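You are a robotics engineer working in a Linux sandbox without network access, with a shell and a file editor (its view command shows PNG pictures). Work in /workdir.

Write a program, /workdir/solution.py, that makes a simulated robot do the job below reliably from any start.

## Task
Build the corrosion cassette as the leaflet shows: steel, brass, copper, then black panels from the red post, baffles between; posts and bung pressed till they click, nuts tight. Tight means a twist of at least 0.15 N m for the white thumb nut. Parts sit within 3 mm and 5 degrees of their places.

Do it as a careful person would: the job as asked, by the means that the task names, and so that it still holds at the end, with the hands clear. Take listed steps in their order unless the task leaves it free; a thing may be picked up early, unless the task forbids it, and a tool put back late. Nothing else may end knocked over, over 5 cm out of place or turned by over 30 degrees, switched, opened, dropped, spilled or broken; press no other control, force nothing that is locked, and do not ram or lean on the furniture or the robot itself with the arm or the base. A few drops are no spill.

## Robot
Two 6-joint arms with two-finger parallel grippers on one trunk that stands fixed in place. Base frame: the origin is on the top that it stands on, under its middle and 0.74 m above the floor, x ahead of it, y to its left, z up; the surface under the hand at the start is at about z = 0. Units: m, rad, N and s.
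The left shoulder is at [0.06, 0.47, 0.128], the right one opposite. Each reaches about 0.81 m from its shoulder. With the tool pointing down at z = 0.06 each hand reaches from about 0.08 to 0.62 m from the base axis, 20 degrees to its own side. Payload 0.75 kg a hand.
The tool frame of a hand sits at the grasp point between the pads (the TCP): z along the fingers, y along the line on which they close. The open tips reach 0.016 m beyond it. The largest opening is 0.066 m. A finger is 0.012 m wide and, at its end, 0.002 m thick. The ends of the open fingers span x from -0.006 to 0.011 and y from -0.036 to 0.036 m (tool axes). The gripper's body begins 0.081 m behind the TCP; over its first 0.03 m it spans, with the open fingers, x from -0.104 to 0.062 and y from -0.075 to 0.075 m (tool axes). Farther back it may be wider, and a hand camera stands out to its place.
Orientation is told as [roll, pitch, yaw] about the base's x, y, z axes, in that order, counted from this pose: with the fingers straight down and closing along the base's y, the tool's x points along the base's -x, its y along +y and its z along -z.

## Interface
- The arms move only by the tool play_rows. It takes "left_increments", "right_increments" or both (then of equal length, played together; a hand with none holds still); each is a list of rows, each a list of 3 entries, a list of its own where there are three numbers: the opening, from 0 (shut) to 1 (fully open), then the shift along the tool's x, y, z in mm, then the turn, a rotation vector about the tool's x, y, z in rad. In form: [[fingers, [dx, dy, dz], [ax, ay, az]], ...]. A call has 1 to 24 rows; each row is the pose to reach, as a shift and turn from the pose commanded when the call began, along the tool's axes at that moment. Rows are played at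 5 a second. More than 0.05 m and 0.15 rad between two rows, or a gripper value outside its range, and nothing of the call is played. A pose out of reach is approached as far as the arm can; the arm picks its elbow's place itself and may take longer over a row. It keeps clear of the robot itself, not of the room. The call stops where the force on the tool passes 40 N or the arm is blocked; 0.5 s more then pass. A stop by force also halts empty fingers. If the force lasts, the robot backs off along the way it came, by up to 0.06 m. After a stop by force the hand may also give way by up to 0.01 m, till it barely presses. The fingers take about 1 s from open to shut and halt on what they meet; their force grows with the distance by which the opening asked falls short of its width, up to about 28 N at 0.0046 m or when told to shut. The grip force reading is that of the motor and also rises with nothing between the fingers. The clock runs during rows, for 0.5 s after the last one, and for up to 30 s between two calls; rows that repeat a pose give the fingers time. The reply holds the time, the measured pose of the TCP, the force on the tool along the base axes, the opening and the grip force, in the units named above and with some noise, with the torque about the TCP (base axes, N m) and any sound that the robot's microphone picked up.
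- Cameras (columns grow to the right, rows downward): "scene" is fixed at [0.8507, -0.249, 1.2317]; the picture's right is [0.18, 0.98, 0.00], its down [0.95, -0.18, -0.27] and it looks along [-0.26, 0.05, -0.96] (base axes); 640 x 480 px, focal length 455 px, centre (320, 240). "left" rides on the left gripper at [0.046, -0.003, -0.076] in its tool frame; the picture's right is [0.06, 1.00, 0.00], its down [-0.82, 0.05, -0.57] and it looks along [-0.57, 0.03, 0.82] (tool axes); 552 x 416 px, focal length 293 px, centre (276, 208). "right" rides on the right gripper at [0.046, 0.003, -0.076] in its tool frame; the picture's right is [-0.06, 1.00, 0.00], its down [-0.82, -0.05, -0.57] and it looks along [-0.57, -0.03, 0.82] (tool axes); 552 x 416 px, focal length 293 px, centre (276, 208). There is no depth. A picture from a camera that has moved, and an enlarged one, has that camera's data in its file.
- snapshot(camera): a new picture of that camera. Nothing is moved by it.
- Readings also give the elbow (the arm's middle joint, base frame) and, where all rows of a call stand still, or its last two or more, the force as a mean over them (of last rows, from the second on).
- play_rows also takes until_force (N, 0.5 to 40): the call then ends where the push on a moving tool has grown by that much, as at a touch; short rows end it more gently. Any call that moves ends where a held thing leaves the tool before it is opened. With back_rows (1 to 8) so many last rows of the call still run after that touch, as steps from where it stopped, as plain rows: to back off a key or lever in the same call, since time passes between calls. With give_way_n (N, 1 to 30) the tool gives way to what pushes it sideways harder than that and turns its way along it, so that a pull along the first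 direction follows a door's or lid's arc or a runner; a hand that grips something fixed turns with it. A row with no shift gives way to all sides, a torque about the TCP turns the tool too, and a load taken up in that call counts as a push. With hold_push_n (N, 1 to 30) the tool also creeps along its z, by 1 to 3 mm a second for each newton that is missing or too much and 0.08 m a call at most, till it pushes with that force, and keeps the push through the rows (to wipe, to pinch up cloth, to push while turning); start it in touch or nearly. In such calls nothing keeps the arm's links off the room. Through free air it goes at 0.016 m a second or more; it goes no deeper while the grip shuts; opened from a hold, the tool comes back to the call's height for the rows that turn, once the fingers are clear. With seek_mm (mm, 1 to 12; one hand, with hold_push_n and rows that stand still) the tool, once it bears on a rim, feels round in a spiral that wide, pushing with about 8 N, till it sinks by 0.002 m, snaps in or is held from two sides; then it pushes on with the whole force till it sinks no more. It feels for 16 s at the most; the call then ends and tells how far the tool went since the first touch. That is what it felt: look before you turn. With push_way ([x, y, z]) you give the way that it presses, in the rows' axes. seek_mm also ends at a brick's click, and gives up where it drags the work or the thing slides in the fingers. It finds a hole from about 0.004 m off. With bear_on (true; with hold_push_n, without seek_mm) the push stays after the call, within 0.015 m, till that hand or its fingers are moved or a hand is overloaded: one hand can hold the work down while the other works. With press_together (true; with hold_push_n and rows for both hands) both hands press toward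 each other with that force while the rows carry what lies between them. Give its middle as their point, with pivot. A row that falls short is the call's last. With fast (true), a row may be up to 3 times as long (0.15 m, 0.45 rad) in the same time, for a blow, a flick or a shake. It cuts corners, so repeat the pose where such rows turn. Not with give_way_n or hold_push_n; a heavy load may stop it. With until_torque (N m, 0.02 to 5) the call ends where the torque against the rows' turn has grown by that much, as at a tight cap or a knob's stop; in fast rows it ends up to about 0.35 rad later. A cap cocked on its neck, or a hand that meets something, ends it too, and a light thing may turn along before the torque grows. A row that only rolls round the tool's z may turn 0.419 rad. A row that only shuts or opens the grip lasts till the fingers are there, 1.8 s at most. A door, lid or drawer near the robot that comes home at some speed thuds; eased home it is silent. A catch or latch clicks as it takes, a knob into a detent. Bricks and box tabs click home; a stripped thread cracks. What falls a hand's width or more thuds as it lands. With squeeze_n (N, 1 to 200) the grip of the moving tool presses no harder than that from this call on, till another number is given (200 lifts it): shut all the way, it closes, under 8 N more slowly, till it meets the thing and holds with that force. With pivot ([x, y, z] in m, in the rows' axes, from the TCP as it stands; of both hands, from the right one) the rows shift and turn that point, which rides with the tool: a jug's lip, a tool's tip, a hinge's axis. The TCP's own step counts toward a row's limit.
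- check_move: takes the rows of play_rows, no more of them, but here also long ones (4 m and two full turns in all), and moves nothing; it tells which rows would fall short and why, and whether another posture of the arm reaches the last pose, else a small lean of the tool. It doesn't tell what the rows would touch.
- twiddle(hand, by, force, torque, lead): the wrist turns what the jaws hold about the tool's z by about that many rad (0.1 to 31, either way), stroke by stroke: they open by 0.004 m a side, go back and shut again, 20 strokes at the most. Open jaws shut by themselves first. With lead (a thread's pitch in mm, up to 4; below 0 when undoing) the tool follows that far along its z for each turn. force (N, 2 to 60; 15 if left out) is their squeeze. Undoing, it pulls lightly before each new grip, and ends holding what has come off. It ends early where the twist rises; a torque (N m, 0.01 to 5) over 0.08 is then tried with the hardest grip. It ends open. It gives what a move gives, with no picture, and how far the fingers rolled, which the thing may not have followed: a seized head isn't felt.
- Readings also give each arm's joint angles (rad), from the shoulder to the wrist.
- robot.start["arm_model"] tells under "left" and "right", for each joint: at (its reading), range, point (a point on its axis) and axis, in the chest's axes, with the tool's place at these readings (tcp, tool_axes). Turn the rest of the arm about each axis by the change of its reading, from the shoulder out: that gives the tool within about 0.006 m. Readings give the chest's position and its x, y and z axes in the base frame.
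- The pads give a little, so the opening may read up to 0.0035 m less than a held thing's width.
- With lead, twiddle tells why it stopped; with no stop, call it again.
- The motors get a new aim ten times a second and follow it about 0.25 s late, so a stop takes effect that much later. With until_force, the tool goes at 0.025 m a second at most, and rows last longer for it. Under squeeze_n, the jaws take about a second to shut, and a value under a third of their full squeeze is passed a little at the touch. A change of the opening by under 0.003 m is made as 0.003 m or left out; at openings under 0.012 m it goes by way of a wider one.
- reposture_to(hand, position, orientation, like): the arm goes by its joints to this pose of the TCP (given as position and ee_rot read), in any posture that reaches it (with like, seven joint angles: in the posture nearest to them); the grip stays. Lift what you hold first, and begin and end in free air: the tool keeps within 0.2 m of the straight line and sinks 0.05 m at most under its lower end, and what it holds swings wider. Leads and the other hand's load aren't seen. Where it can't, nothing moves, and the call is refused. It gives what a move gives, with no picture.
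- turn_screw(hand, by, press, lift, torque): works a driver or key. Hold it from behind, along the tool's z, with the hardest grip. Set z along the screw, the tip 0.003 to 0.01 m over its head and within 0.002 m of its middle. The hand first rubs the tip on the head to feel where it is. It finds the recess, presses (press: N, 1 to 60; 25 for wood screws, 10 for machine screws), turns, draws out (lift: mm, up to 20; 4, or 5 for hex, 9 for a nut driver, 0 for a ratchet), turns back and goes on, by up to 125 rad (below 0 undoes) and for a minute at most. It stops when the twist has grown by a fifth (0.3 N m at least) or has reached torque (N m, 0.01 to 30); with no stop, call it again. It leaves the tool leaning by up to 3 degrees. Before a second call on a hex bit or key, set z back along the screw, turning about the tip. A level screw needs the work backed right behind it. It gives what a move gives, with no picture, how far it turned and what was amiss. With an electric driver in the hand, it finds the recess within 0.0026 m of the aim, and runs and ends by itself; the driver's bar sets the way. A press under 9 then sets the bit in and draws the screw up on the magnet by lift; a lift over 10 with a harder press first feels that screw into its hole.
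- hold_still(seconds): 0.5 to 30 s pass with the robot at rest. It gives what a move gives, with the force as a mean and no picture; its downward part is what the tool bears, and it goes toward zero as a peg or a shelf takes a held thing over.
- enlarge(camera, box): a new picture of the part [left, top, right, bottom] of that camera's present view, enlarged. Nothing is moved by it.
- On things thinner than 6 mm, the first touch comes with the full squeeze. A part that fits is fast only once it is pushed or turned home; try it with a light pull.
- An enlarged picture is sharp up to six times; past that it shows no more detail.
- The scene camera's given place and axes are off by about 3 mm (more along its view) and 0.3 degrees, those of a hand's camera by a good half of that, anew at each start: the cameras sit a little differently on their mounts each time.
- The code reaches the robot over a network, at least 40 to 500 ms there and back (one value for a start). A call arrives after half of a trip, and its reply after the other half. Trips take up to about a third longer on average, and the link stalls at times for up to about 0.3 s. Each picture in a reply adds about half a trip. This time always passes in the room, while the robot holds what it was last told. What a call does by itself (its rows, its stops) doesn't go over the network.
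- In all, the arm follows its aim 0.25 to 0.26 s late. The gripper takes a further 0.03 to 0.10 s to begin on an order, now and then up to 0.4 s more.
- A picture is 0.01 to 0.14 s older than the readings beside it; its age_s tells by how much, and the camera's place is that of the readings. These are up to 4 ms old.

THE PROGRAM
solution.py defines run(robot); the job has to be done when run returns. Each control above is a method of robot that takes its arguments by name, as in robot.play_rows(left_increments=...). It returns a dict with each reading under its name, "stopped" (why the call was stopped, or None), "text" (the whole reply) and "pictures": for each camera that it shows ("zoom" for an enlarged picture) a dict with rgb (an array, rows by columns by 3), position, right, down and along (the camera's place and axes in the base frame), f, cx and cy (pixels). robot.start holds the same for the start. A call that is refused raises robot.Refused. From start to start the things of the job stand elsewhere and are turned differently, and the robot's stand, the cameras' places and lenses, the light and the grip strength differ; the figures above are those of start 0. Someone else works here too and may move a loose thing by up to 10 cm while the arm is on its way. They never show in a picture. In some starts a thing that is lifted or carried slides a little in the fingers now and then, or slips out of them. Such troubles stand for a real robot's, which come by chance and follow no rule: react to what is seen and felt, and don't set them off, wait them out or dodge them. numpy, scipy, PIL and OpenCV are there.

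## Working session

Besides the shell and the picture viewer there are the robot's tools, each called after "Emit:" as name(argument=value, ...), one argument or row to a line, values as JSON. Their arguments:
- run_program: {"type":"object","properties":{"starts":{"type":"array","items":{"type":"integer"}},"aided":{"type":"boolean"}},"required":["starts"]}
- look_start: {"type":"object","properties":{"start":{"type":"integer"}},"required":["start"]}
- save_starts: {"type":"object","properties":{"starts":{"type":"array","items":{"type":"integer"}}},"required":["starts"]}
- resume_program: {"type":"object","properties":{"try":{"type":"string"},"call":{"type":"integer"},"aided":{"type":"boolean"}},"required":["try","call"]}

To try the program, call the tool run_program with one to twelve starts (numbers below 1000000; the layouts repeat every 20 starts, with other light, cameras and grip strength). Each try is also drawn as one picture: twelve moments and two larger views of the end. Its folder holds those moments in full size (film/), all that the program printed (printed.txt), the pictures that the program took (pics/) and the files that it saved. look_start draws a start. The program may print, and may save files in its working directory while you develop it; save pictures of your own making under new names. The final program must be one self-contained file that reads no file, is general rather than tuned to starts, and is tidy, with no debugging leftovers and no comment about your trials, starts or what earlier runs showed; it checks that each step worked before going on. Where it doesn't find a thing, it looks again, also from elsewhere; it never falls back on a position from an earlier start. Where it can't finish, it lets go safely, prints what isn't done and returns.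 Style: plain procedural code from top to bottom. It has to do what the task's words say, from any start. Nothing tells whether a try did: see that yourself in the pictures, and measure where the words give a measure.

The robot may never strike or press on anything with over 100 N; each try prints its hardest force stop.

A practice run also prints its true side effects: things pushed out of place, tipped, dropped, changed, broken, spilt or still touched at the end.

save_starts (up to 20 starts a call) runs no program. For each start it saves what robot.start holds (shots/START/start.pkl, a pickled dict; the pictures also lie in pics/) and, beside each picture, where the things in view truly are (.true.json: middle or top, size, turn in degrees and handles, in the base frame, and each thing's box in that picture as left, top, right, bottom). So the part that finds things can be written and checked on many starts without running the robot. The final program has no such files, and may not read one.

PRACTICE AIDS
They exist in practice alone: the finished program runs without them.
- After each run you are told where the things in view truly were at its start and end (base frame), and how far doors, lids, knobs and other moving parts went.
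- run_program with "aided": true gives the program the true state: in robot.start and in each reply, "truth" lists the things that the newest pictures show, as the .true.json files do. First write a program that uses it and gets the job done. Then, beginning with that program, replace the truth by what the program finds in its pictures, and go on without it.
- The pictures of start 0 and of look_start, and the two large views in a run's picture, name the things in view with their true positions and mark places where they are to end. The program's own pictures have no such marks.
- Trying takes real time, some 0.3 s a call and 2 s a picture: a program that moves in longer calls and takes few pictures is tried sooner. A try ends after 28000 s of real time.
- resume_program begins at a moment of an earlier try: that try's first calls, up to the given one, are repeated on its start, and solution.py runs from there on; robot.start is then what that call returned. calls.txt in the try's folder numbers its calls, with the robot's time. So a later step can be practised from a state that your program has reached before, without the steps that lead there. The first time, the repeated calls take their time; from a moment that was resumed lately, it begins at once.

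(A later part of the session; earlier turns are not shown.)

```bash
cd /workdir; ls -la dev; wc -l dev/p*.py
```

```text
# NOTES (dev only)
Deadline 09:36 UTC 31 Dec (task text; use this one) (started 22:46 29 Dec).
total 636
drwxr-xr-x 2 agent agent   4096 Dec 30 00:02 .
drwxr-xr-x 7 agent agent   4096 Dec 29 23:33 ..
-rw-r--r-- 1 agent agent 493402 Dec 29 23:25 cal.pkl
-rw-r--r-- 1 agent agent    744 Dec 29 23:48 dbg.py
-rw-r--r-- 1 agent agent   1409 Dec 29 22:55 e1.py
-rw-r--r-- 1 agent agent   1907 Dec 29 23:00 e2.py
-rw-r--r-- 1 agent agent   1158 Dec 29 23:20 e3.py
-rw-r--r-- 1 agent agent   1685 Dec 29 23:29 e4.py
-rw-r--r-- 1 agent agent   1648 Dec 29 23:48 e5.py
-rw-r--r-- 1 agent agent    750 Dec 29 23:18 lay.py
-rw-r--r-- 1 agent agent   2134 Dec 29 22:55 lib0.py
-rwxr-xr-x 1 agent agent    242 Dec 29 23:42 mk.sh
-rw-r--r-- 1 agent agent   2162 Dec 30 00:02 p0_geom.py
-rw-r--r-- 1 agent agent   3926 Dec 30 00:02 p1_shapes.py
-rw-r--r-- 1 agent agent   3449 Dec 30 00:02 p2_parts.py
-rw-r--r-- 1 agent agent   8949 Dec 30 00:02 p3_vision.py
-rw-r--r-- 1 agent agent   7793 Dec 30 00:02 p4_state.py
-rw-r--r-- 1 agent agent   5917 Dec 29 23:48 p5_rows.py
-rw-r--r-- 1 agent agent   4746 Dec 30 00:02 p6_room.py
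-rw-r--r-- 1 agent agent   3776 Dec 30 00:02 p7_look.py
-rw-r--r-- 1 agent agent   7517 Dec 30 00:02 p8_find.py
-rw-r--r-- 1 agent agent   3081 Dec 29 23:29 t1.py
-rw-r--r-- 1 agent agent    941 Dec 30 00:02 t10.py
-rw-r--r-- 1 agent agent   3004 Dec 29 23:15 t2.py
-rw-r--r-- 1 agent agent   1752 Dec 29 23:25 t3.py
-rw-r--r-- 1 agent agent   2025 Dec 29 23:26 t4.py
-rw-r--r-- 1 agent agent   1907 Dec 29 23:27 t5.py
-rw-r--r-- 1 agent agent   2176 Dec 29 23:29 t6.py
-rw-r--r-- 1 agent agent    469 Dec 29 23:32 t7.py
-rw-r--r-- 1 agent agent   1956 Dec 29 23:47 t8.py
-rw-r--r-- 1 agent agent   2038 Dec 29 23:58 t9.py
-rw-r--r-- 1 agent agent   2909 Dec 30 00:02 u.py
-rw-r--r-- 1 agent agent    844 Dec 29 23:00 util.py
   88 dev/p0_geom.py
   84 dev/p1_shapes.py
   56 dev/p2_parts.py
  179 dev/p3_vision.py
  205 dev/p4_state.py
  127 dev/p5_rows.py
   98 dev/p6_room.py
   84 dev/p7_look.py
  130 dev/p8_find.py
 1051 total
```

```bash
cd /workdir/dev; cat p0_geom.py p1_shapes.py p2_parts.py
```

```text
import cv2
import numpy as np
from scipy.ndimage import distance_transform_edt
from scipy.optimize import linear_sum_assignment
from scipy.spatial import ConvexHull, cKDTree
from scipy.spatial.transform import Rotation

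MM = 0.001
X, Y, Z = np.eye(3)
DOWN = np.diag([-1.0, 1.0, -1.0])
RANDOM = np.random.default_rng(0)


# ---------------------------------------------------------------- frames

def unit(v):
    v = np.asarray(v, float)
    return v / np.maximum(np.linalg.norm(v, axis=-1, keepdims=True), 1e-12)


def rot(vector):
    return Rotation.from_rotvec(vector).as_matrix()


def turn(axis, degrees):
    return rot(unit(axis) * np.radians(degrees))


def rotvec(R):
    return Rotation.from_matrix(R).as_rotvec()


def frame(R=np.eye(3), p=(0, 0, 0)):
    T = np.zeros(np.broadcast_shapes(np.shape(R)[:-2], np.shape(p)[:-1]) + (4, 4))
    T[..., :3, :3], T[..., :3, 3], T[..., 3, 3] = R, p, 1
    return T


def shift(x, y, z):
    """A frame shifted by so many millimetres."""
    return frame(p=np.array([x, y, z]) * MM)


def moved(T, d):
    return frame(T[..., :3, :3], T[..., :3, 3] + d)


def inv(T):
    back = np.swapaxes(T[..., :3, :3], -1, -2)
    return frame(back, -(back @ T[..., :3, 3:])[..., 0])


def apply(T, points):
    """Points carried by one frame, or by each of a stack of frames."""
    if T.ndim == 2:
        return np.asarray(points) @ T[:3, :3].T + T[:3, 3]
    return points @ np.swapaxes(T[..., :3, :3], -1, -2) + T[..., None, :3, 3]


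def adjoint(T):
    """Takes a small step in the axes of T to a motion of the whole room."""
    R = T[:3, :3]
    return np.block([[R, np.cross(np.eye(3), T[:3, 3]) @ R], [np.zeros((3, 3)), R]])


def step_of(T):
    return np.r_[T[:3, 3], rotvec(T[:3, :3])]


def frame_of(step):
    return frame(rot(step[3:]), step[:3])


def between(A, B, s):
    return A @ frame_of(s * step_of(inv(A) @ B))


def angle(a, b):
    return np.degrees(np.arccos(np.clip(unit(a) @ unit(b), -1, 1)))


def swing(a, b):
    """The shortest rotation that takes direction a to direction b."""
    return turn(np.cross(a, b), angle(a, b))


def heading(v):
    return np.degrees(np.arctan2(v[1], v[0]))


# ---------------------------------------------------------------- shapes (given in millimetres)

def solid(corners, lined=True):
    """A convex body: its corners, its face planes and its sharp edges."""
    corners = np.array(corners, float) * MM
    planes = ConvexHull(corners).equations
    planes = planes[np.unique(np.round(planes, 6) + 0.0, axis=0, return_index=True)[1]]
    on = np.abs(corners @ planes[:, :3].T + planes[:, 3]) < 1e-7
    lines = []
    for i in range(len(corners) if lined else 0):
        for j in range(i):
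            faces = planes[on[i] & on[j], :3]
            if len(faces) == 2:
                lines.append((corners[i], corners[j]))
    return dict(corners=corners, planes=planes, lines=lines)


def box(x0, x1, y0, y1, z0, z1, lined=True):
    return solid([(x, y, z) for x in (x0, x1) for y in (y0, y1) for z in (z0, z1)], lined)


def ring_points(radius, z, x=0.0, y=0.0, n=16):
    a = np.arange(n) * 2 * np.pi / n
    return np.c_[x + radius * np.cos(a), y + radius * np.sin(a), np.full(n, float(z))]


def circle(radius, z, x=0.0, y=0.0):
    return outline(ring_points(radius, z, x, y, 8 * max(4, round(radius))))


def outline(corners):
    corners = np.array(corners, float) * MM
    return list(zip(corners, np.roll(corners, -1, 0)))


def square(half, z, x=0.0, y=0.0):
    return outline([(x + a * half, y + b * half, z) for a, b in ((1, 1), (1, -1), (-1, -1), (-1, 1))])


def rod(radius, z0, z1, x=0.0, y=0.0):
    """An upright cylinder; its side lines depend on where it is seen from."""
    body = solid(np.r_[ring_points(radius, z0, x, y), ring_points(radius, z1, x, y)], False)
    body["lines"] = circle(radius, z0, x, y) + circle(radius, z1, x, y)
    body["rod"] = np.array([radius, z0, z1, x, y]) * MM
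    return body


def shape(solids, marks=()):
    """A rigid thing: solids that hide what is behind them, and points along its true edges."""
    planes = np.zeros((len(solids), max(len(s["planes"]) for s in solids), 4))
    planes[:, :, 3] = -1
    for k, s in enumerate(solids):
        planes[k, :len(s["planes"])] = s["planes"]
    lines = [line for s in solids for line in s["lines"]]
    points, ways, marked = [np.zeros((0, 3))], [np.zeros((0, 3))], [np.zeros(0, bool)]
    for k, (a, b) in enumerate(lines + list(marks)):
        n = max(1, round(np.linalg.norm(b - a) / MM))
        points.append(a + np.outer((np.arange(n) + 0.5) / n, b - a))
        ways.append(np.tile(unit(b - a), (n, 1)))
        marked.append(np.full(n, k >= len(lines)))
    points, ways, marked = np.concatenate(points), np.concatenate(ways), np.concatenate(marked)
    u = unit(np.cross(ways, [0.31, 0.53, 0.79]))
    filled = np.zeros(len(points))
    for a in np.arange(24) * np.pi / 12:
        probe = points + 0.2 * MM * (np.cos(a) * u + np.sin(a) * np.cross(ways, u))
        filled += ((planes[:, :, :3] @ probe.T + planes[:, :, 3:]) < 0).all(1).any(0)
    keep = marked | ((np.abs(filled - 12) > 1) & (filled < 22))
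    bounds = np.array([[s["corners"].min(0), s["corners"].max(0)] for s in solids])
    return dict(solids=solids, planes=planes, points=points[keep], ways=ways[keep], bounds=bounds,
                corners=np.concatenate([s["corners"] for s in solids]), rods=[s["rod"] for s in solids if "rod" in s])


def skin(form, spacing):
    """Points spread over the surface of a shape, about so many millimetres apart."""
    points = []
    for body in form["solids"]:
        for a, b, c in body["corners"][ConvexHull(body["corners"]).simplices]:
            n = int(2 * max(np.linalg.norm(b - a), np.linalg.norm(c - a), np.linalg.norm(c - b)) / (spacing * MM)) + 1
            i, j = np.triu_indices(n + 1)
            points.append(a + np.outer(i, b - a) / n + np.outer(j - i, c - a) / n)
    points = np.concatenate([form["corners"]] + points)
    return points[np.sort(np.unique(np.floor(points / (spacing * MM) + 0.37), axis=0, return_index=True)[1])]


# ---------------------------------------------------------------- the kit

def tooth(x0, x1, y0, y1, z0, z1):
    outline_xz = ((x0, z0), (x1, z0), (x1, z1 - 3), (x1 - 2, z1), (x0 + 2, z1), (x0, z1 - 3))
    return solid([(x, y, z) for y in (y0, y1) for x, z in outline_xz])


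def comb(slots, end, y0, y1, z0, z1):
    sides = [-end] + [x + side * 1.9 for x in slots for side in (-1, 1)] + [end]
    return [tooth(a, b, y0, y1, z0, z1) for a, b in zip(sides[::2], sides[1::2])]


def tag_holder(x, y, z):
    profile = ((1.9, 0), (6.2, 0), (6.2, 10.7), (4.1, 13.7), (3.9, 13.7), (1.9, 10.7))
    walls = [solid([(x + end, y + side * b, z + c) for end in (-21, 21) for b, c in profile]) for side in (-1, 1)]
    return walls + [box(x + a, x + a + 3, y - 6.4, y + 6.4, z, z + 13.7) for a in (-24, 21)]


SLOTS = range(-100, 101, 20)
RACK_SLOTS = [(x, y) for y in (75, 0, -75) for x in (-63, -21, 21, 63)]
CUPS = ((-121, 52), (-58, 52))

BASE = shape(
    [box(-170, 170, -64, 64, 0, 18)] + tag_holder(70, -52, 18)
    + [rod(3, 18, 30.6, x, y) for x in (-119, 119) for y in (-24, 24)],
    [line for x in (-148, 148) for line in circle(16.85, 18, x) + circle(10, 18, x) + square(5.6, 18, x)]
    + circle(11.85, 18, -80, -48) + circle(7, 18, -80, -48))
RAIL = shape(
    [box(-127, -111, -7, 7, 0, 22), box(111, 127, -7, 7, 0, 22), box(-111, 111, -2, 7, 0, 8),
     solid([(x, y, z) for x in (-111, 111) for y, z in ((-7, 0), (-7, 22), (-4, 22), (-2, 19.7), (-2, 0))])]
    + comb(SLOTS, 111, -2, 7, 8, 21.9), circle(4.4, 22, -119) + circle(4.4, 22, 119))
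PANEL = shape([box(-1.5, 1.5, -25, 25, 0, 60)])
TAG = shape([box(-20, 20, -1.5, 1.5, 0, 42)])
POST = shape([box(-5, 5, -5, 5, -13, 0), rod(9, 0, 69), rod(4, 69, 94.3)])
KEEPER = shape([box(-160, 160, -10, 10, 0, 12)], circle(5.4, 12, -148) + circle(5.4, 12, 148))
NUT = shape([rod(8.9, 0, 8), rod(13.6, 8, 20.6)], circle(4.2, 20.7))
BUNG = shape([rod(5, -10, 0), rod(9, 0, 20)])
RACK = shape([box(-94.4, 94.4, -135, 194, 0, 6)] + tag_holder(30, 152, 6)
             + [t for y in (-75, 0, 75) for t in comb((-63, -21, 21, 63), 75, y - 18, y + 18, 6, 20.2)])
BOARD = shape([box(-152, 177, -105, 84, 0, 6), rod(8.5, 6, 20, 123, 52)] + [rod(11.5, 6, 20, x, y) for x, y in CUPS])
SHEET = frame(turn(Y, -30))
LEAFLET = shape([solid(apply(SHEET, [(x, y, z) for x in (-3, 0) for y in (-210, 210) for z in (1, 298)]))])

FINGER_SECTIONS = ((15.4, -1.2, 8, 0.4, 2.5), (-36.5, -22, 22, 6.5, 26), (-56, -27, 26, 8, 27.5))
FINGERS = [shape([solid([(x, side * y, z) for z, x0, x1, y0, y1 in FINGER_SECTIONS for x in (x0, x1) for y in (y0, y1)]),
                  box(-19, 18, side * 8, side * 27.5, -77, -56)]) for side in (-1, 1)]
FINGERTIPS = [shape([solid([(x, side * y, z) for x, y, z in (
    (8, 0.5, 15.4), (-1.2, 0.4, 14.1), (8, 2.5, 15.4), (-1.2, 2.4, 14.1),
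    (16.6, 17.9, -24.6), (16.6, 4.1, -24.6), (-15.8, 4.4, -24.6), (-15.8, 16.6, -24.6))])]) for side in (-1, 1)]
GRIPPER = shape([box(-19, 18, -75, 75, -101, -77), box(-40, 28, -23, 23, -137, -86), box(18, 44, -5, 5, -93, -84),
                 solid([(x, y, z) for y in (-11, 11) for x, z in ((40, -84), (53, -75), (62, -87), (49, -96))]),
                 solid([(x, y, z) for y in (-24, 24) for x, z in ((-104, -94), (-117, -117), (-76, -138), (-66, -113))]),
                 box(-76, -40, -15, 15, -136, -113), box(-30, 30, -30, 30, -215, -137)])
LINKS = [shape([box(-28, 28, -35, 35, -25, length + 25)]) for length in (306, 300)]
```

```bash
cd /workdir/dev; cat p3_vision.py p4_state.py p5_rows.py
```

```text
# ---------------------------------------------------------------- pictures

def camera_frame(picture):
    R = np.array([picture["right"], picture["down"], picture["along"]], float).T
    u, _, v = np.linalg.svd(R)
    return frame(u @ v, picture["position"])


def tone_of(rgb):
    return np.log(rgb.astype(np.float32) + 25)


def view_of(picture, T):
    """A picture with its lens and with the camera's frame T."""
    rgb = np.asarray(picture["rgb"])[:, :, :3]
    return dict(rgb=rgb, tone=tone_of(rgb), T=T, f=picture["f"],
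                centre=np.array([picture["cx"] - 0.5, picture["cy"] - 0.5]), blurred={})


def project(view, points):
    c = apply(inv(view["T"]), points)
    return view["centre"] + view["f"] * c[..., :2] / np.maximum(c[..., 2:], 1e-3)


def on_level(view, pixels, z):
    """Where the rays through these pixels meet the height z."""
    flat = (np.asarray(pixels, float) - view["centre"]) / view["f"]
    rays = np.concatenate([flat, np.ones(flat.shape[:-1] + (1,))], -1) @ view["T"][:3, :3].T
    return view["T"][:3, 3] + rays * (z - view["T"][2, 3]) / np.minimum(rays[..., 2:], -1e-3)


def inside(view, pixels, border=3):
    height, width = view["rgb"].shape[:2]
    return ((pixels > border) & (pixels < [width - 1 - border, height - 1 - border])).all(-1)


def sample(image, pixels):
    flat = pixels.reshape(-1, pixels.shape[-2], 2).astype(np.float32)
    out = cv2.remap(image, flat[..., 0], flat[..., 1], cv2.INTER_LINEAR, borderMode=cv2.BORDER_REPLICATE)
    return out.reshape(pixels.shape[:-1] + (-1,))


def hidden(points, eye, things, grow=-0.08 * MM):
    """Which points are cut off from the eye by any of the (shape, frame) pairs."""
    out = np.zeros(len(points), bool)
    for form, T in things:
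        p, e = apply(inv(T), points), apply(inv(T), eye)
        d = e - p
        d[np.abs(d) < 1e-9] = 1e-9
        for planes, (low, high) in zip(form["planes"], form["bounds"]):
            a, b = (low - abs(grow) - p) / d, (high + abs(grow) - p) / d
            near = np.flatnonzero(~out & (np.minimum(a, b).max(1).clip(0) < np.maximum(a, b).min(1).clip(None, 1)))
            if len(near):
                gap = p[near] @ planes[:, :3].T + planes[:, 3] - grow
                rate = d[near] @ planes[:, :3].T + 1e-15
                t = -gap / rate
                out[near] = np.where(rate < 0, t, 0).max(1).clip(0) < np.where(rate > 0, t, 1).min(1).clip(None, 1)
    return out


def edges_of(things, eye):
    """Points and directions along the edges of the (shape, frame) pairs, as seen from the eye."""
    points, ways = [], []
    for form, T in things:
        p, w = [form["points"]], [form["ways"]]
        e = apply(inv(T), eye)
        for radius, z0, z1, x, y in form["rods"]:
            far = np.hypot(e[0] - x, e[1] - y)
            for sign in (-1, 1) if far > 1.2 * radius else ():
                a = np.arctan2(e[1] - y, e[0] - x) + sign * np.arccos(radius / far)
                z = np.arange(z0 + 0.5 * MM, z1, MM)
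                p.append(np.c_[np.full(len(z), x + radius * np.cos(a)), np.full(len(z), y + radius * np.sin(a)), z])
                w.append(np.tile(Z, (len(z), 1)))
        points.append(apply(T, np.concatenate(p)))
        ways.append(np.concatenate(w) @ T[:3, :3].T)
    return np.concatenate(points), np.concatenate(ways)


def visible_edges(view, things, screens, most):
    """Edge points of the things that the view should show, with their directions."""
    eye = view["T"][:3, 3]
    points, ways = edges_of(things, eye)
    pixels = project(view, points)
    keep = inside(view, pixels) & ((points - eye) @ view["T"][:3, 2] > 0.02)
    keep &= np.linalg.norm(np.cross(ways, unit(points - eye)), axis=1) > 0.25
    order = np.flatnonzero(keep)
    order = order[np.random.default_rng(1).permutation(len(order))]
    order = order[np.sort(np.unique(np.c_[pixels[order] // 3, np.round(2 * ways[order])], axis=0, return_index=True)[1])]
    order = order[:4 * most]
    order = order[~hidden(points[order], eye, things)]
    order = order[~hidden(points[order], eye, screens, 1.0 * MM)][:most]
    return points[order], ways[order]


def edge_profiles(view, points, ways, T, reach):
    """Across each edge point: how sharply the picture changes, and how a step of frame T moves the point."""
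    pixels = project(view, points)
    along = unit(project(view, points + 0.1 * MM * ways) - pixels)
    across = np.c_[-along[:, 1], along[:, 0]]
    pitch = max(0.5, reach / 14)
    offsets = np.arange(-16, 17) * pitch
    blur = round(max(0.7, 0.7 * pitch), 1)
    if blur not in view["blurred"]:
        view["blurred"][blur] = cv2.GaussianBlur(view["tone"], (0, 0), blur)
    grid = pixels[:, None] + offsets[None, :, None] * across[:, None]
    span = max(1.5, pitch) * along[:, None]
    before, middle, after = (sample(view["blurred"][blur], grid + s * span) for s in (-1, 0, 1))
    mean = (before + middle + after) / 3
    change = (mean[:, 2:] - mean[:, :-2]) / (2 * pitch)
    drift = (after - before)[:, 1:-1] / (2 * max(1.5, pitch))
    size = [np.sqrt(c.mean(2) ** 2 + 4 * c.var(2)) * blur for c in (change, drift)]
    strength = np.maximum(size[0] - size[1], 0) * inside(view, grid[:, 1:-1], 1)
    arms = points - T[:3, 3]
    moves = [np.tile(a, (len(points), 1)) for a in T[:3, :3].T] + [np.cross(a, arms) for a in T[:3, :3].T]
    rates = np.stack([((project(view, points + 1e-5 * m) - pixels) * across).sum(1) / 1e-5 for m in moves], 1)
    return strength, offsets[1:-1], rates, pixels


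def edge_peaks(strength, offsets):
    """The crests of the profiles: their exact offsets, and weights that saturate with contrast."""
    a, b, c = strength[:, :-2], strength[:, 1:-1], strength[:, 2:]
    crest = (b > a) & (b >= c) & (b > 0.004)
    where = offsets[1:-1] + (offsets[1] - offsets[0]) * 0.5 * (c - a) / np.maximum(2 * b - a - c, 1e-9) * crest
    return where, crest * b ** 2 / (b ** 2 + 0.016 ** 2) * (b / (b.max(1, keepdims=True) + 1e-9)) ** 0.3


def fit(views, parts, guess, spread, screens=(), search=True, most=350):
    """Fit the frame of a rigid group of (shape, local frame) pairs to the edges in the views.

    spread is the covariance of the guess, as a step in its own axes. Returns the frame, the
    information that the edges gave, the share of them that was found and their number."""
    values, vectors = np.linalg.eigh(spread)
    root = vectors * np.sqrt(np.maximum(values, 1e-12))
    T, z, left = guess, np.zeros(6), np.eye(6)
    share, count = 0.0, 0
    for stage in range(5):
        things = [(form, T @ local) for form, local in parts]
        rows = []
        for view in views:
            points, ways = visible_edges(view, things, screens, most)
            if len(points) < 4:
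                continue
            rates = edge_profiles(view, points, ways, T, 7)[2] @ root
            doubt = np.percentile(np.linalg.norm(rates @ left, axis=1), 80)
            reach = np.clip(2.5 * doubt, 7, 70)
            strength, offsets = edge_profiles(view, points, ways, T, reach)[:2]
            rows.append(edge_peaks(strength, offsets) + (rates, np.full(len(points), offsets[1] - offsets[0])))
        if not rows:
            return guess, np.zeros((6, 6)), 0.0, 0
        where, weight, rates, pitch = (np.concatenate(column) for column in zip(*rows))
        trust = min(1.0, 60 / len(pitch))
        dz = np.zeros(6)
        if search and stage < 2:
            grid = np.arange(-16, 17)
            table = (weight[:, :, None] * np.exp(-0.5 * ((where / pitch[:, None])[:, :, None] - grid) ** 2)).max(1)
            pool = RANDOM.normal(size=(2500, 6)) @ left.T
            pool[0] = 0
            for size in (0.4, 0.25, 0.15, 0.08, 0):
                slots = np.clip(np.rint(pool @ (rates / pitch[:, None]).T).astype(int) + 16, 0, 32)
                score = 2 * trust * table[np.arange(len(pitch)), slots].sum(1) - 0.5 * ((z + pool) ** 2).sum(1)
                best = pool[np.argsort(-score)[:30]]
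                pool = np.r_[best, np.repeat(best, 25, 0) + size * RANDOM.normal(size=(750, 6)) @ left.T]
            dz = best[0]
        for width in (2.5, 2.0, 1.6, 1.6, 1.6) if stage < 4 else (1.6, 1.6, 1.6):
            miss = where - (rates @ dz)[:, None]
            near = weight * np.exp(-0.5 * (miss / (width * pitch[:, None])) ** 2)
            total = near.sum(1)
            pull = (near * miss).sum(1) / (total + 1e-9)
            sure = trust * total / (total + 0.15) / (1.2 * pitch) ** 2
            knowledge = (rates * sure[:, None]).T @ rates + np.eye(6)
            dz = dz + np.linalg.solve(knowledge, rates.T @ (sure * pull) - z - dz)
        share, count = float(np.mean(near.max(1) > 0.15)), len(pitch)
        z = z + dz
        T = guess @ frame_of(root @ z)
        left = np.linalg.cholesky(np.linalg.inv(knowledge) * 9 + np.eye(6) * 0.3 ** (2 * stage + 2))
    back = np.linalg.inv(root)
    return T, back.T @ (knowledge - np.eye(6)) @ back, share, count


# ---------------------------------------------------------------- the arms

HANDS = ("left", "right")
OTHER = {"left": "right", "right": "left"}
SIDE = {"left": 1, "right": -1}
UPPER, FORE, TOOL, CRANK = 0.3059, 0.300, 0.1997, 0.1963
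LOWEST = np.array([-2.6, -1.2, 0.33, -2.8, 0.3, -2.93])
HIGHEST = np.array([2.6, 1.36, 2.7, 2.8, 2.1, 2.93])
ARM = {}
LINK = {}


def about(axis, angles):
    c, s = np.cos(angles)[..., None, None], np.sin(angles)[..., None, None]
    return c * np.eye(3) + s * np.cross(np.eye(3), axis) + (1 - c) * np.outer(axis, axis)


def chain(hand, q):
    """For joint angles q (waist, shoulder, elbow, forearm, wrist, roll): tool frame, elbow, wrist and axes."""
    q = np.asarray(q, float)
    waist = about(Z, q[..., 0])
    upper = waist @ about(Y, q[..., 1])
    fore = upper @ about(Y, q[..., 2]) @ about(Z, q[..., 3])
    tool = fore @ about(Y, q[..., 4]) @ about(Z, q[..., 5])
    elbow = ARM[hand]["shoulder"] + UPPER * upper[..., 2]
    wrist = elbow + FORE * fore[..., 2]
    axes = (waist[..., 2], waist[..., 1], waist[..., 1], fore[..., 2], fore[..., 1], tool[..., 2])
    return frame(tool, wrist + TOOL * tool[..., 2]), elbow, wrist, axes


def tool_at(hand, q):
    return chain(hand, q)[0]


def joint_motions(hand, q):
    """The motion of the tool for a unit turn of each joint."""
    _, elbow, wrist, axes = chain(hand, q)
    points = 2 * [ARM[hand]["shoulder"]] + [elbow] + 3 * [wrist]
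    return np.array([np.r_[np.cross(p, a), a] for p, a in zip(points, axes)]).T


def joints_for(hand, T):
    """Joint angles for one tool frame or a stack of them; out of reach, the elbow comes out straight."""
    w = T[..., :3, 3] - TOOL * T[..., :3, 2] - ARM[hand]["shoulder"]
    waist = np.arctan2(w[..., 1], w[..., 0])
    bend = np.arccos(np.clip(((w ** 2).sum(-1) - UPPER ** 2 - FORE ** 2) / (2 * UPPER * FORE), -1, 1))
    lean = np.arctan2(np.hypot(w[..., 0], w[..., 1]), w[..., 2])
    lean = lean - np.arctan2(FORE * np.sin(bend), UPPER + FORE * np.cos(bend))
    M = about(Y, -lean - bend) @ about(Z, -waist) @ T[..., :3, :3]
    return np.stack([waist, lean, bend, np.arctan2(M[..., 1, 2], M[..., 0, 2]), np.arccos(np.clip(M[..., 2, 2], -1, 1)),
                     np.arctan2(M[..., 2, 1], -M[..., 2, 0])], -1)


def leeway(q):
    """How far the nearest joint is from the end of its useful range."""
    return np.minimum(q - LOWEST, HIGHEST - q).min(-1)


def take_readings(reply):
    """Keep a reply, and the joint angles that agree best with its joint and pose readings."""
    LINK["reply"] = reply
    for hand in HANDS:
        r, sign = reply[hand + "_joint angles"], -SIDE[hand]
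        q = np.array([sign * r[0], r[1] + CRANK, r[3] - CRANK, sign * r[4], r[5], sign * r[6]])
        read = frame(Rotation.from_euler("xyz", reply[hand + "_ee_rot"]).as_matrix() @ DOWN, reply[hand + "_position"])
        T, weights = tool_at(hand, q), np.array([10, 10, 10, 1, 1, 1])
        J = weights[:, None] * (adjoint(inv(T)) @ joint_motions(hand, q))
        q = q + np.linalg.solve(J.T @ J + np.eye(6), J.T @ (weights * step_of(inv(T) @ read)))
        ARM[hand].update(q=q, read=read, width=reply[hand + "_width"])


# ---------------------------------------------------------------- belief: one Kalman filter over all frames

NODES = {}
BELIEF = dict(P=np.zeros((0, 0)))


def doubt(millimetres, degrees):
    return np.diag(np.r_[np.ones(3) * millimetres * MM, np.radians(np.ones(3) * degrees)] ** 2)


def upright_doubt(T, millimetres, degrees):
    """A doubt that is given along the room's axes, as a step in the axes of T."""
    back = np.kron(np.eye(2), T[:3, :3].T)
    return back @ doubt(np.array(millimetres), np.array(degrees)) @ back.T


FLEX = doubt(1.0, 0.3)


def set_node(name, T, spread, parent=None, **more):
    """Begin anew with a frame of which nothing else is known."""
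    if name not in NODES:
        size = len(BELIEF["P"])
        BELIEF["P"] = np.pad(BELIEF["P"], (0, 6))
        NODES[name] = dict(at=slice(size, size + 6))
    node, P = NODES[name], BELIEF["P"]
    node.update(T=T, parent=parent, **more)
    P[node["at"]], P[:, node["at"]] = 0, 0
    P[node["at"], node["at"]] = spread


def loosen(name, spread):
    BELIEF["P"][NODES[name]["at"], NODES[name]["at"]] += spread


def joints(hand):
    """The joint angles as they truly are."""
    return ARM[hand]["q"] + NODES[hand + " joints"]["offsets"]


def where(name):
    if name is None:
        return np.eye(4)
    node = NODES[name]
    return (tool_at(name, joints(name)) if name in HANDS else where(node["parent"])) @ node["T"]


def sway(name):
    """How a frame moves in the room with each entry of the belief."""
    if name is None:
        return np.zeros((6, len(BELIEF["P"])))
    J = sway(NODES[name]["parent"])
    J[:, NODES[name]["at"]] += adjoint(where(name))
    if name in HANDS:
        J[:, NODES[name + " joints"]["at"]] += joint_motions(name, joints(name))
    return J


def sway_against(name, other):
    return adjoint(inv(where(name))) @ (sway(name) - sway(other))


def spread_against(name, other):
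    H = sway_against(name, other)
    return H @ BELIEF["P"] @ H.T


def learn(H, information, pull):
    """Take in a measurement of H times the belief, given by its information matrix and vector."""
    P = BELIEF["P"]
    gain = P @ H.T @ np.linalg.inv(np.eye(len(H)) + information @ H @ P @ H.T)
    change = gain @ pull
    P = P - gain @ information @ H @ P
    BELIEF["P"] = (P + P.T) / 2
    for node in NODES.values():
        if "offsets" in node:
            node["offsets"] = node["offsets"] + change[node["at"]]
        else:
            node["T"] = node["T"] @ frame_of(change[node["at"]])


def assume(name, other, T, spread):
    """Take in that a frame stands at T against another, within the given spread."""
    information = np.linalg.inv(spread)
    learn(sway_against(name, other), information, information @ step_of(inv(where(name)) @ where(other) @ T))


def attach(name, parent):
    """From now on a frame rides with another one (or with the room)."""
    node, H, P = NODES[name], sway_against(name, parent), BELIEF["P"]
    node.update(T=inv(where(parent)) @ where(name), parent=parent)
    P[node["at"]] = H @ P
    P[:, node["at"]] = P @ H.T


def forget_flex(hand, before):
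    """What the arm bends beyond its joint offsets holds only near one posture."""
    step = step_of(inv(before) @ ARM[hand]["read"])
    keep = np.exp(-(np.linalg.norm(step[:3]) / 0.5 + np.linalg.norm(step[3:]) / 2.0))
    node, P = NODES[hand], BELIEF["P"]
    node["T"] = frame_of(keep * step_of(node["T"]))
    P[node["at"]] *= keep
    P[:, node["at"]] *= keep
    loosen(hand, (1 - keep ** 2) * FLEX)


def call(control, **arguments):
    reply = getattr(LINK["robot"], control)(**arguments)
    if "left_position" in reply:
        before = {hand: ARM[hand]["read"] for hand in HANDS}
        take_readings(reply)
        for hand in HANDS:
            forget_flex(hand, before[hand])
    return reply


def begin(robot):
    start = robot.start
    LINK["robot"] = robot
    NODES.clear()
    BELIEF["P"] = np.zeros((0, 0))
    for hand in HANDS:
        ARM[hand] = dict(shoulder=np.add(start["arm_model"][hand]["point"][1], start["chest position"]),
                         opening=FULL_OPENING, holds=None)
    take_readings(start)
    set_node("scene lens", camera_frame(start["pictures"]["scene"]), doubt([3, 3, 5], 0.3))
    for hand in HANDS:
        begin_drive(hand)
        set_node(hand + " joints", None, np.diag(np.radians([1.2, 0.6, 0.6, 3, 3, 3]) ** 2), offsets=np.zeros(6))
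        set_node(hand, np.eye(4), FLEX)
        ARM[hand]["mount"] = inv(ARM[hand]["read"]) @ camera_frame(start["pictures"][hand])
        set_node(hand + " lens", ARM[hand]["mount"], doubt(1.7, 0.25), hand)


# ---------------------------------------------------------------- moving along given joint angles

FULL_OPENING = 0.066
POSTURE_SAG = np.array([1.5, 4, 4, 2, 3, 2]) * 1e-3
AIM_NOISE = doubt(0.55, 0.13)


def begin_drive(hand):
    """The aim leads each joint by a sag under its load, a friction band and a part that depends on the posture."""
    arm = ARM[hand]
    arm["lag"] = np.r_[0, -2.7, -2, -10, 0, 0, 2, 6.5, 7, 2, 2.5, 3, np.zeros(6)] * 1e-3
    spread = np.r_[np.zeros(6), 0.1, 0.6, 0.8, 6, 8, 8, 0.7, 1.5, 2, 0.7, 0.8, 0.8] * 1e-3
    arm["lag spread"] = np.diag(np.r_[spread, POSTURE_SAG] ** 2)
    lose_aim(hand)


def lose_aim(hand):
    arm = ARM[hand]
    arm["lead"] = np.zeros(6)
    arm["aim"] = tool_at(hand, arm["q"] + lag_terms(hand, arm["q"], arm["lead"]) @ arm["lag"])
    arm["lag spread"][:6], arm["lag spread"][:, :6] = 0, 0
    arm["lag spread"][:6, :6] = adjoint(arm["aim"]) @ doubt(5, 0.6) @ adjoint(arm["aim"]).T


def lag_terms(hand, q, lead):
    T, elbow, wrist, _ = chain(hand, q)
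    J, load = joint_motions(hand, q), np.zeros(6)
    for weight, point, count in ((6, (ARM[hand]["shoulder"] + 2 * elbow) / 3, 2), (9, (elbow + wrist) / 2, 3),
                                 (8, apply(T, [-0.01, 0, -0.125]), 6)):
        load[:count] -= weight * J[:, :count].T @ np.r_[Z, np.cross(point, Z)]
    return np.c_[np.diag(load), np.diag(lead * (1 + 0.14 * abs(load[1]) * np.eye(6)[1])), np.eye(6)]


def learn_lag(hand, began, free):
    """After a move: where each joint stands in its friction band and, in free air, what its lag really is."""
    arm = ARM[hand]
    q, P = arm["q"], arm["lag spread"]
    keep = np.exp(-np.linalg.norm(q - began) / 1.2) * 0.99
    arm["lag"][12:] *= keep
    P[18:] *= keep
    P[:, 18:] *= keep
    P[18:, 18:] += np.diag((1 - keep ** 2) * POSTURE_SAG ** 2)
    lag = joints_for(hand, arm["aim"]) - q
    sag = lag_terms(hand, q, np.zeros(6)) @ arm["lag"]
    band = lag_terms(hand, q, np.ones(6)) @ arm["lag"] - sag
    slid = (np.abs(q - began) > 0.003) & ((q - began) * arm["lead"] > 0)
    arm["lead"] = np.where(slid, np.sign(q - began), np.clip((lag - sag) / band, -1, 1))
    if free and q[2] > 0.25:
        back = np.linalg.inv(joint_motions(hand, q))
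        H = np.c_[-back, lag_terms(hand, q, arm["lead"])]
        noise = back @ adjoint(arm["aim"])
        noise = noise @ AIM_NOISE @ noise.T + np.diag(np.where(np.abs(arm["lead"]) < 1, 1.0, 0.2) ** 2 * band ** 2)
        gain = P @ H.T @ np.linalg.inv(H @ P @ H.T + noise)
        change = gain @ (lag - H[:, 6:] @ arm["lag"])
        arm["aim"] = frame_of(change[:6]) @ arm["aim"]
        arm["lag"] += change[6:]
        arm["lag"][6:12] = np.maximum(arm["lag"][6:12], 1e-3)
        P -= gain @ H @ P


def play(hand, path, free=True, **options):
    """Play one row for each set of true joint angles, aiming past sag and friction. Tells why it stopped, if it did."""
    arm = ARM[hand]
    for first in range(0, len(path), 24):
        at, began, rows = arm["q"], arm["q"], []
        for k, goal in enumerate(np.array(path[first:first + 24]) - NODES[hand + " joints"]["offsets"]):
            moving = np.abs(goal - at) > 0.5e-3
            arm["lead"] = np.where(moving, np.sign(goal - at), arm["lead"] * (k > 0))
            at = np.where(moving, goal, at)
            aim = tool_at(hand, at + lag_terms(hand, at, arm["lead"]) @ arm["lag"])
            step = step_of(inv(arm["aim"]) @ aim)
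            rows.append([arm["opening"] / FULL_OPENING, (step[:3] / MM).tolist(), step[3:].tolist()])
        stopped = call("play_rows", **{hand + "_increments": rows}, **options)["stopped"]
        if stopped:
            lose_aim(hand)
            return stopped
        arm["aim"] = aim
        learn_lag(hand, began, free and first + 24 >= len(path))
    return None


def joints_to(hand, T):
    """The true joint angles that bring the true tool to T."""
    return joints_for(hand, T @ inv(NODES[hand]["T"]))


def in_rows(hand, corners, pace=1.0):
    """Joint angles for rows along straight joint-space lines through the corners, eased at both ends."""
    fine = np.concatenate([np.linspace(a, b, 60, endpoint=False) for a, b in zip(corners, corners[1:])] + [corners[-1:]])
    tools = tool_at(hand, fine)
    shifts = np.linalg.norm(np.diff(tools[:, :3, 3], axis=0), axis=1) / 0.03
    turns = np.linalg.norm(rotvec(np.swapaxes(tools[:-1, :3, :3], 1, 2) @ tools[1:, :3, :3]), axis=1) / 0.1
    effort = np.r_[0, np.cumsum(np.maximum(np.maximum(shifts, turns), np.abs(np.diff(fine, axis=0)).max(1) / 0.14))] / pace
    count = int(np.ceil(effort[-1])) + 2
    steps = np.minimum(1, np.minimum(np.arange(1, count + 1) / 2.5, np.arange(count - 1, -1, -1) / 3) + 0.02)
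    marks = np.cumsum(steps) / steps.sum() * effort[-1]
    return np.stack([np.interp(marks, effort, column) for column in fine.T], 1)


def line_to(hand, T, step=0.01):
    """Joint angles for rows along a straight line from where the tool is, with a row of rest at the end."""
    here = where(hand)
    way = step_of(inv(here) @ T)
    count = int(max(np.linalg.norm(way[:3]) / step, np.linalg.norm(way[3:]) / 0.08)) + 1
    return joints_to(hand, np.array([between(here, T, min(1, (k + 1) / count)) for k in range(count + 1)]))


def miss_of(hand, T):
    step = step_of(inv(where(hand)) @ T)
    return max(np.linalg.norm(step[:3]), 0.08 * np.linalg.norm(step[3:]))


def settle(hand, T, within=1.0 * MM, tries=6):
    """Go straight to T in free air and correct until the readings agree."""
    for _ in range(tries):
        if miss_of(hand, T) < within:
            break
        play(hand, line_to(hand, T))
    return miss_of(hand, T)


def set_fingers(hand, opening, **options):
    ARM[hand]["opening"] = float(np.clip(opening, 0, FULL_OPENING))
    row = [ARM[hand]["opening"] / FULL_OPENING, [0, 0, 0], [0, 0, 0]]
    return call("play_rows", **{hand + "_increments": [row] * 3}, **options)
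```

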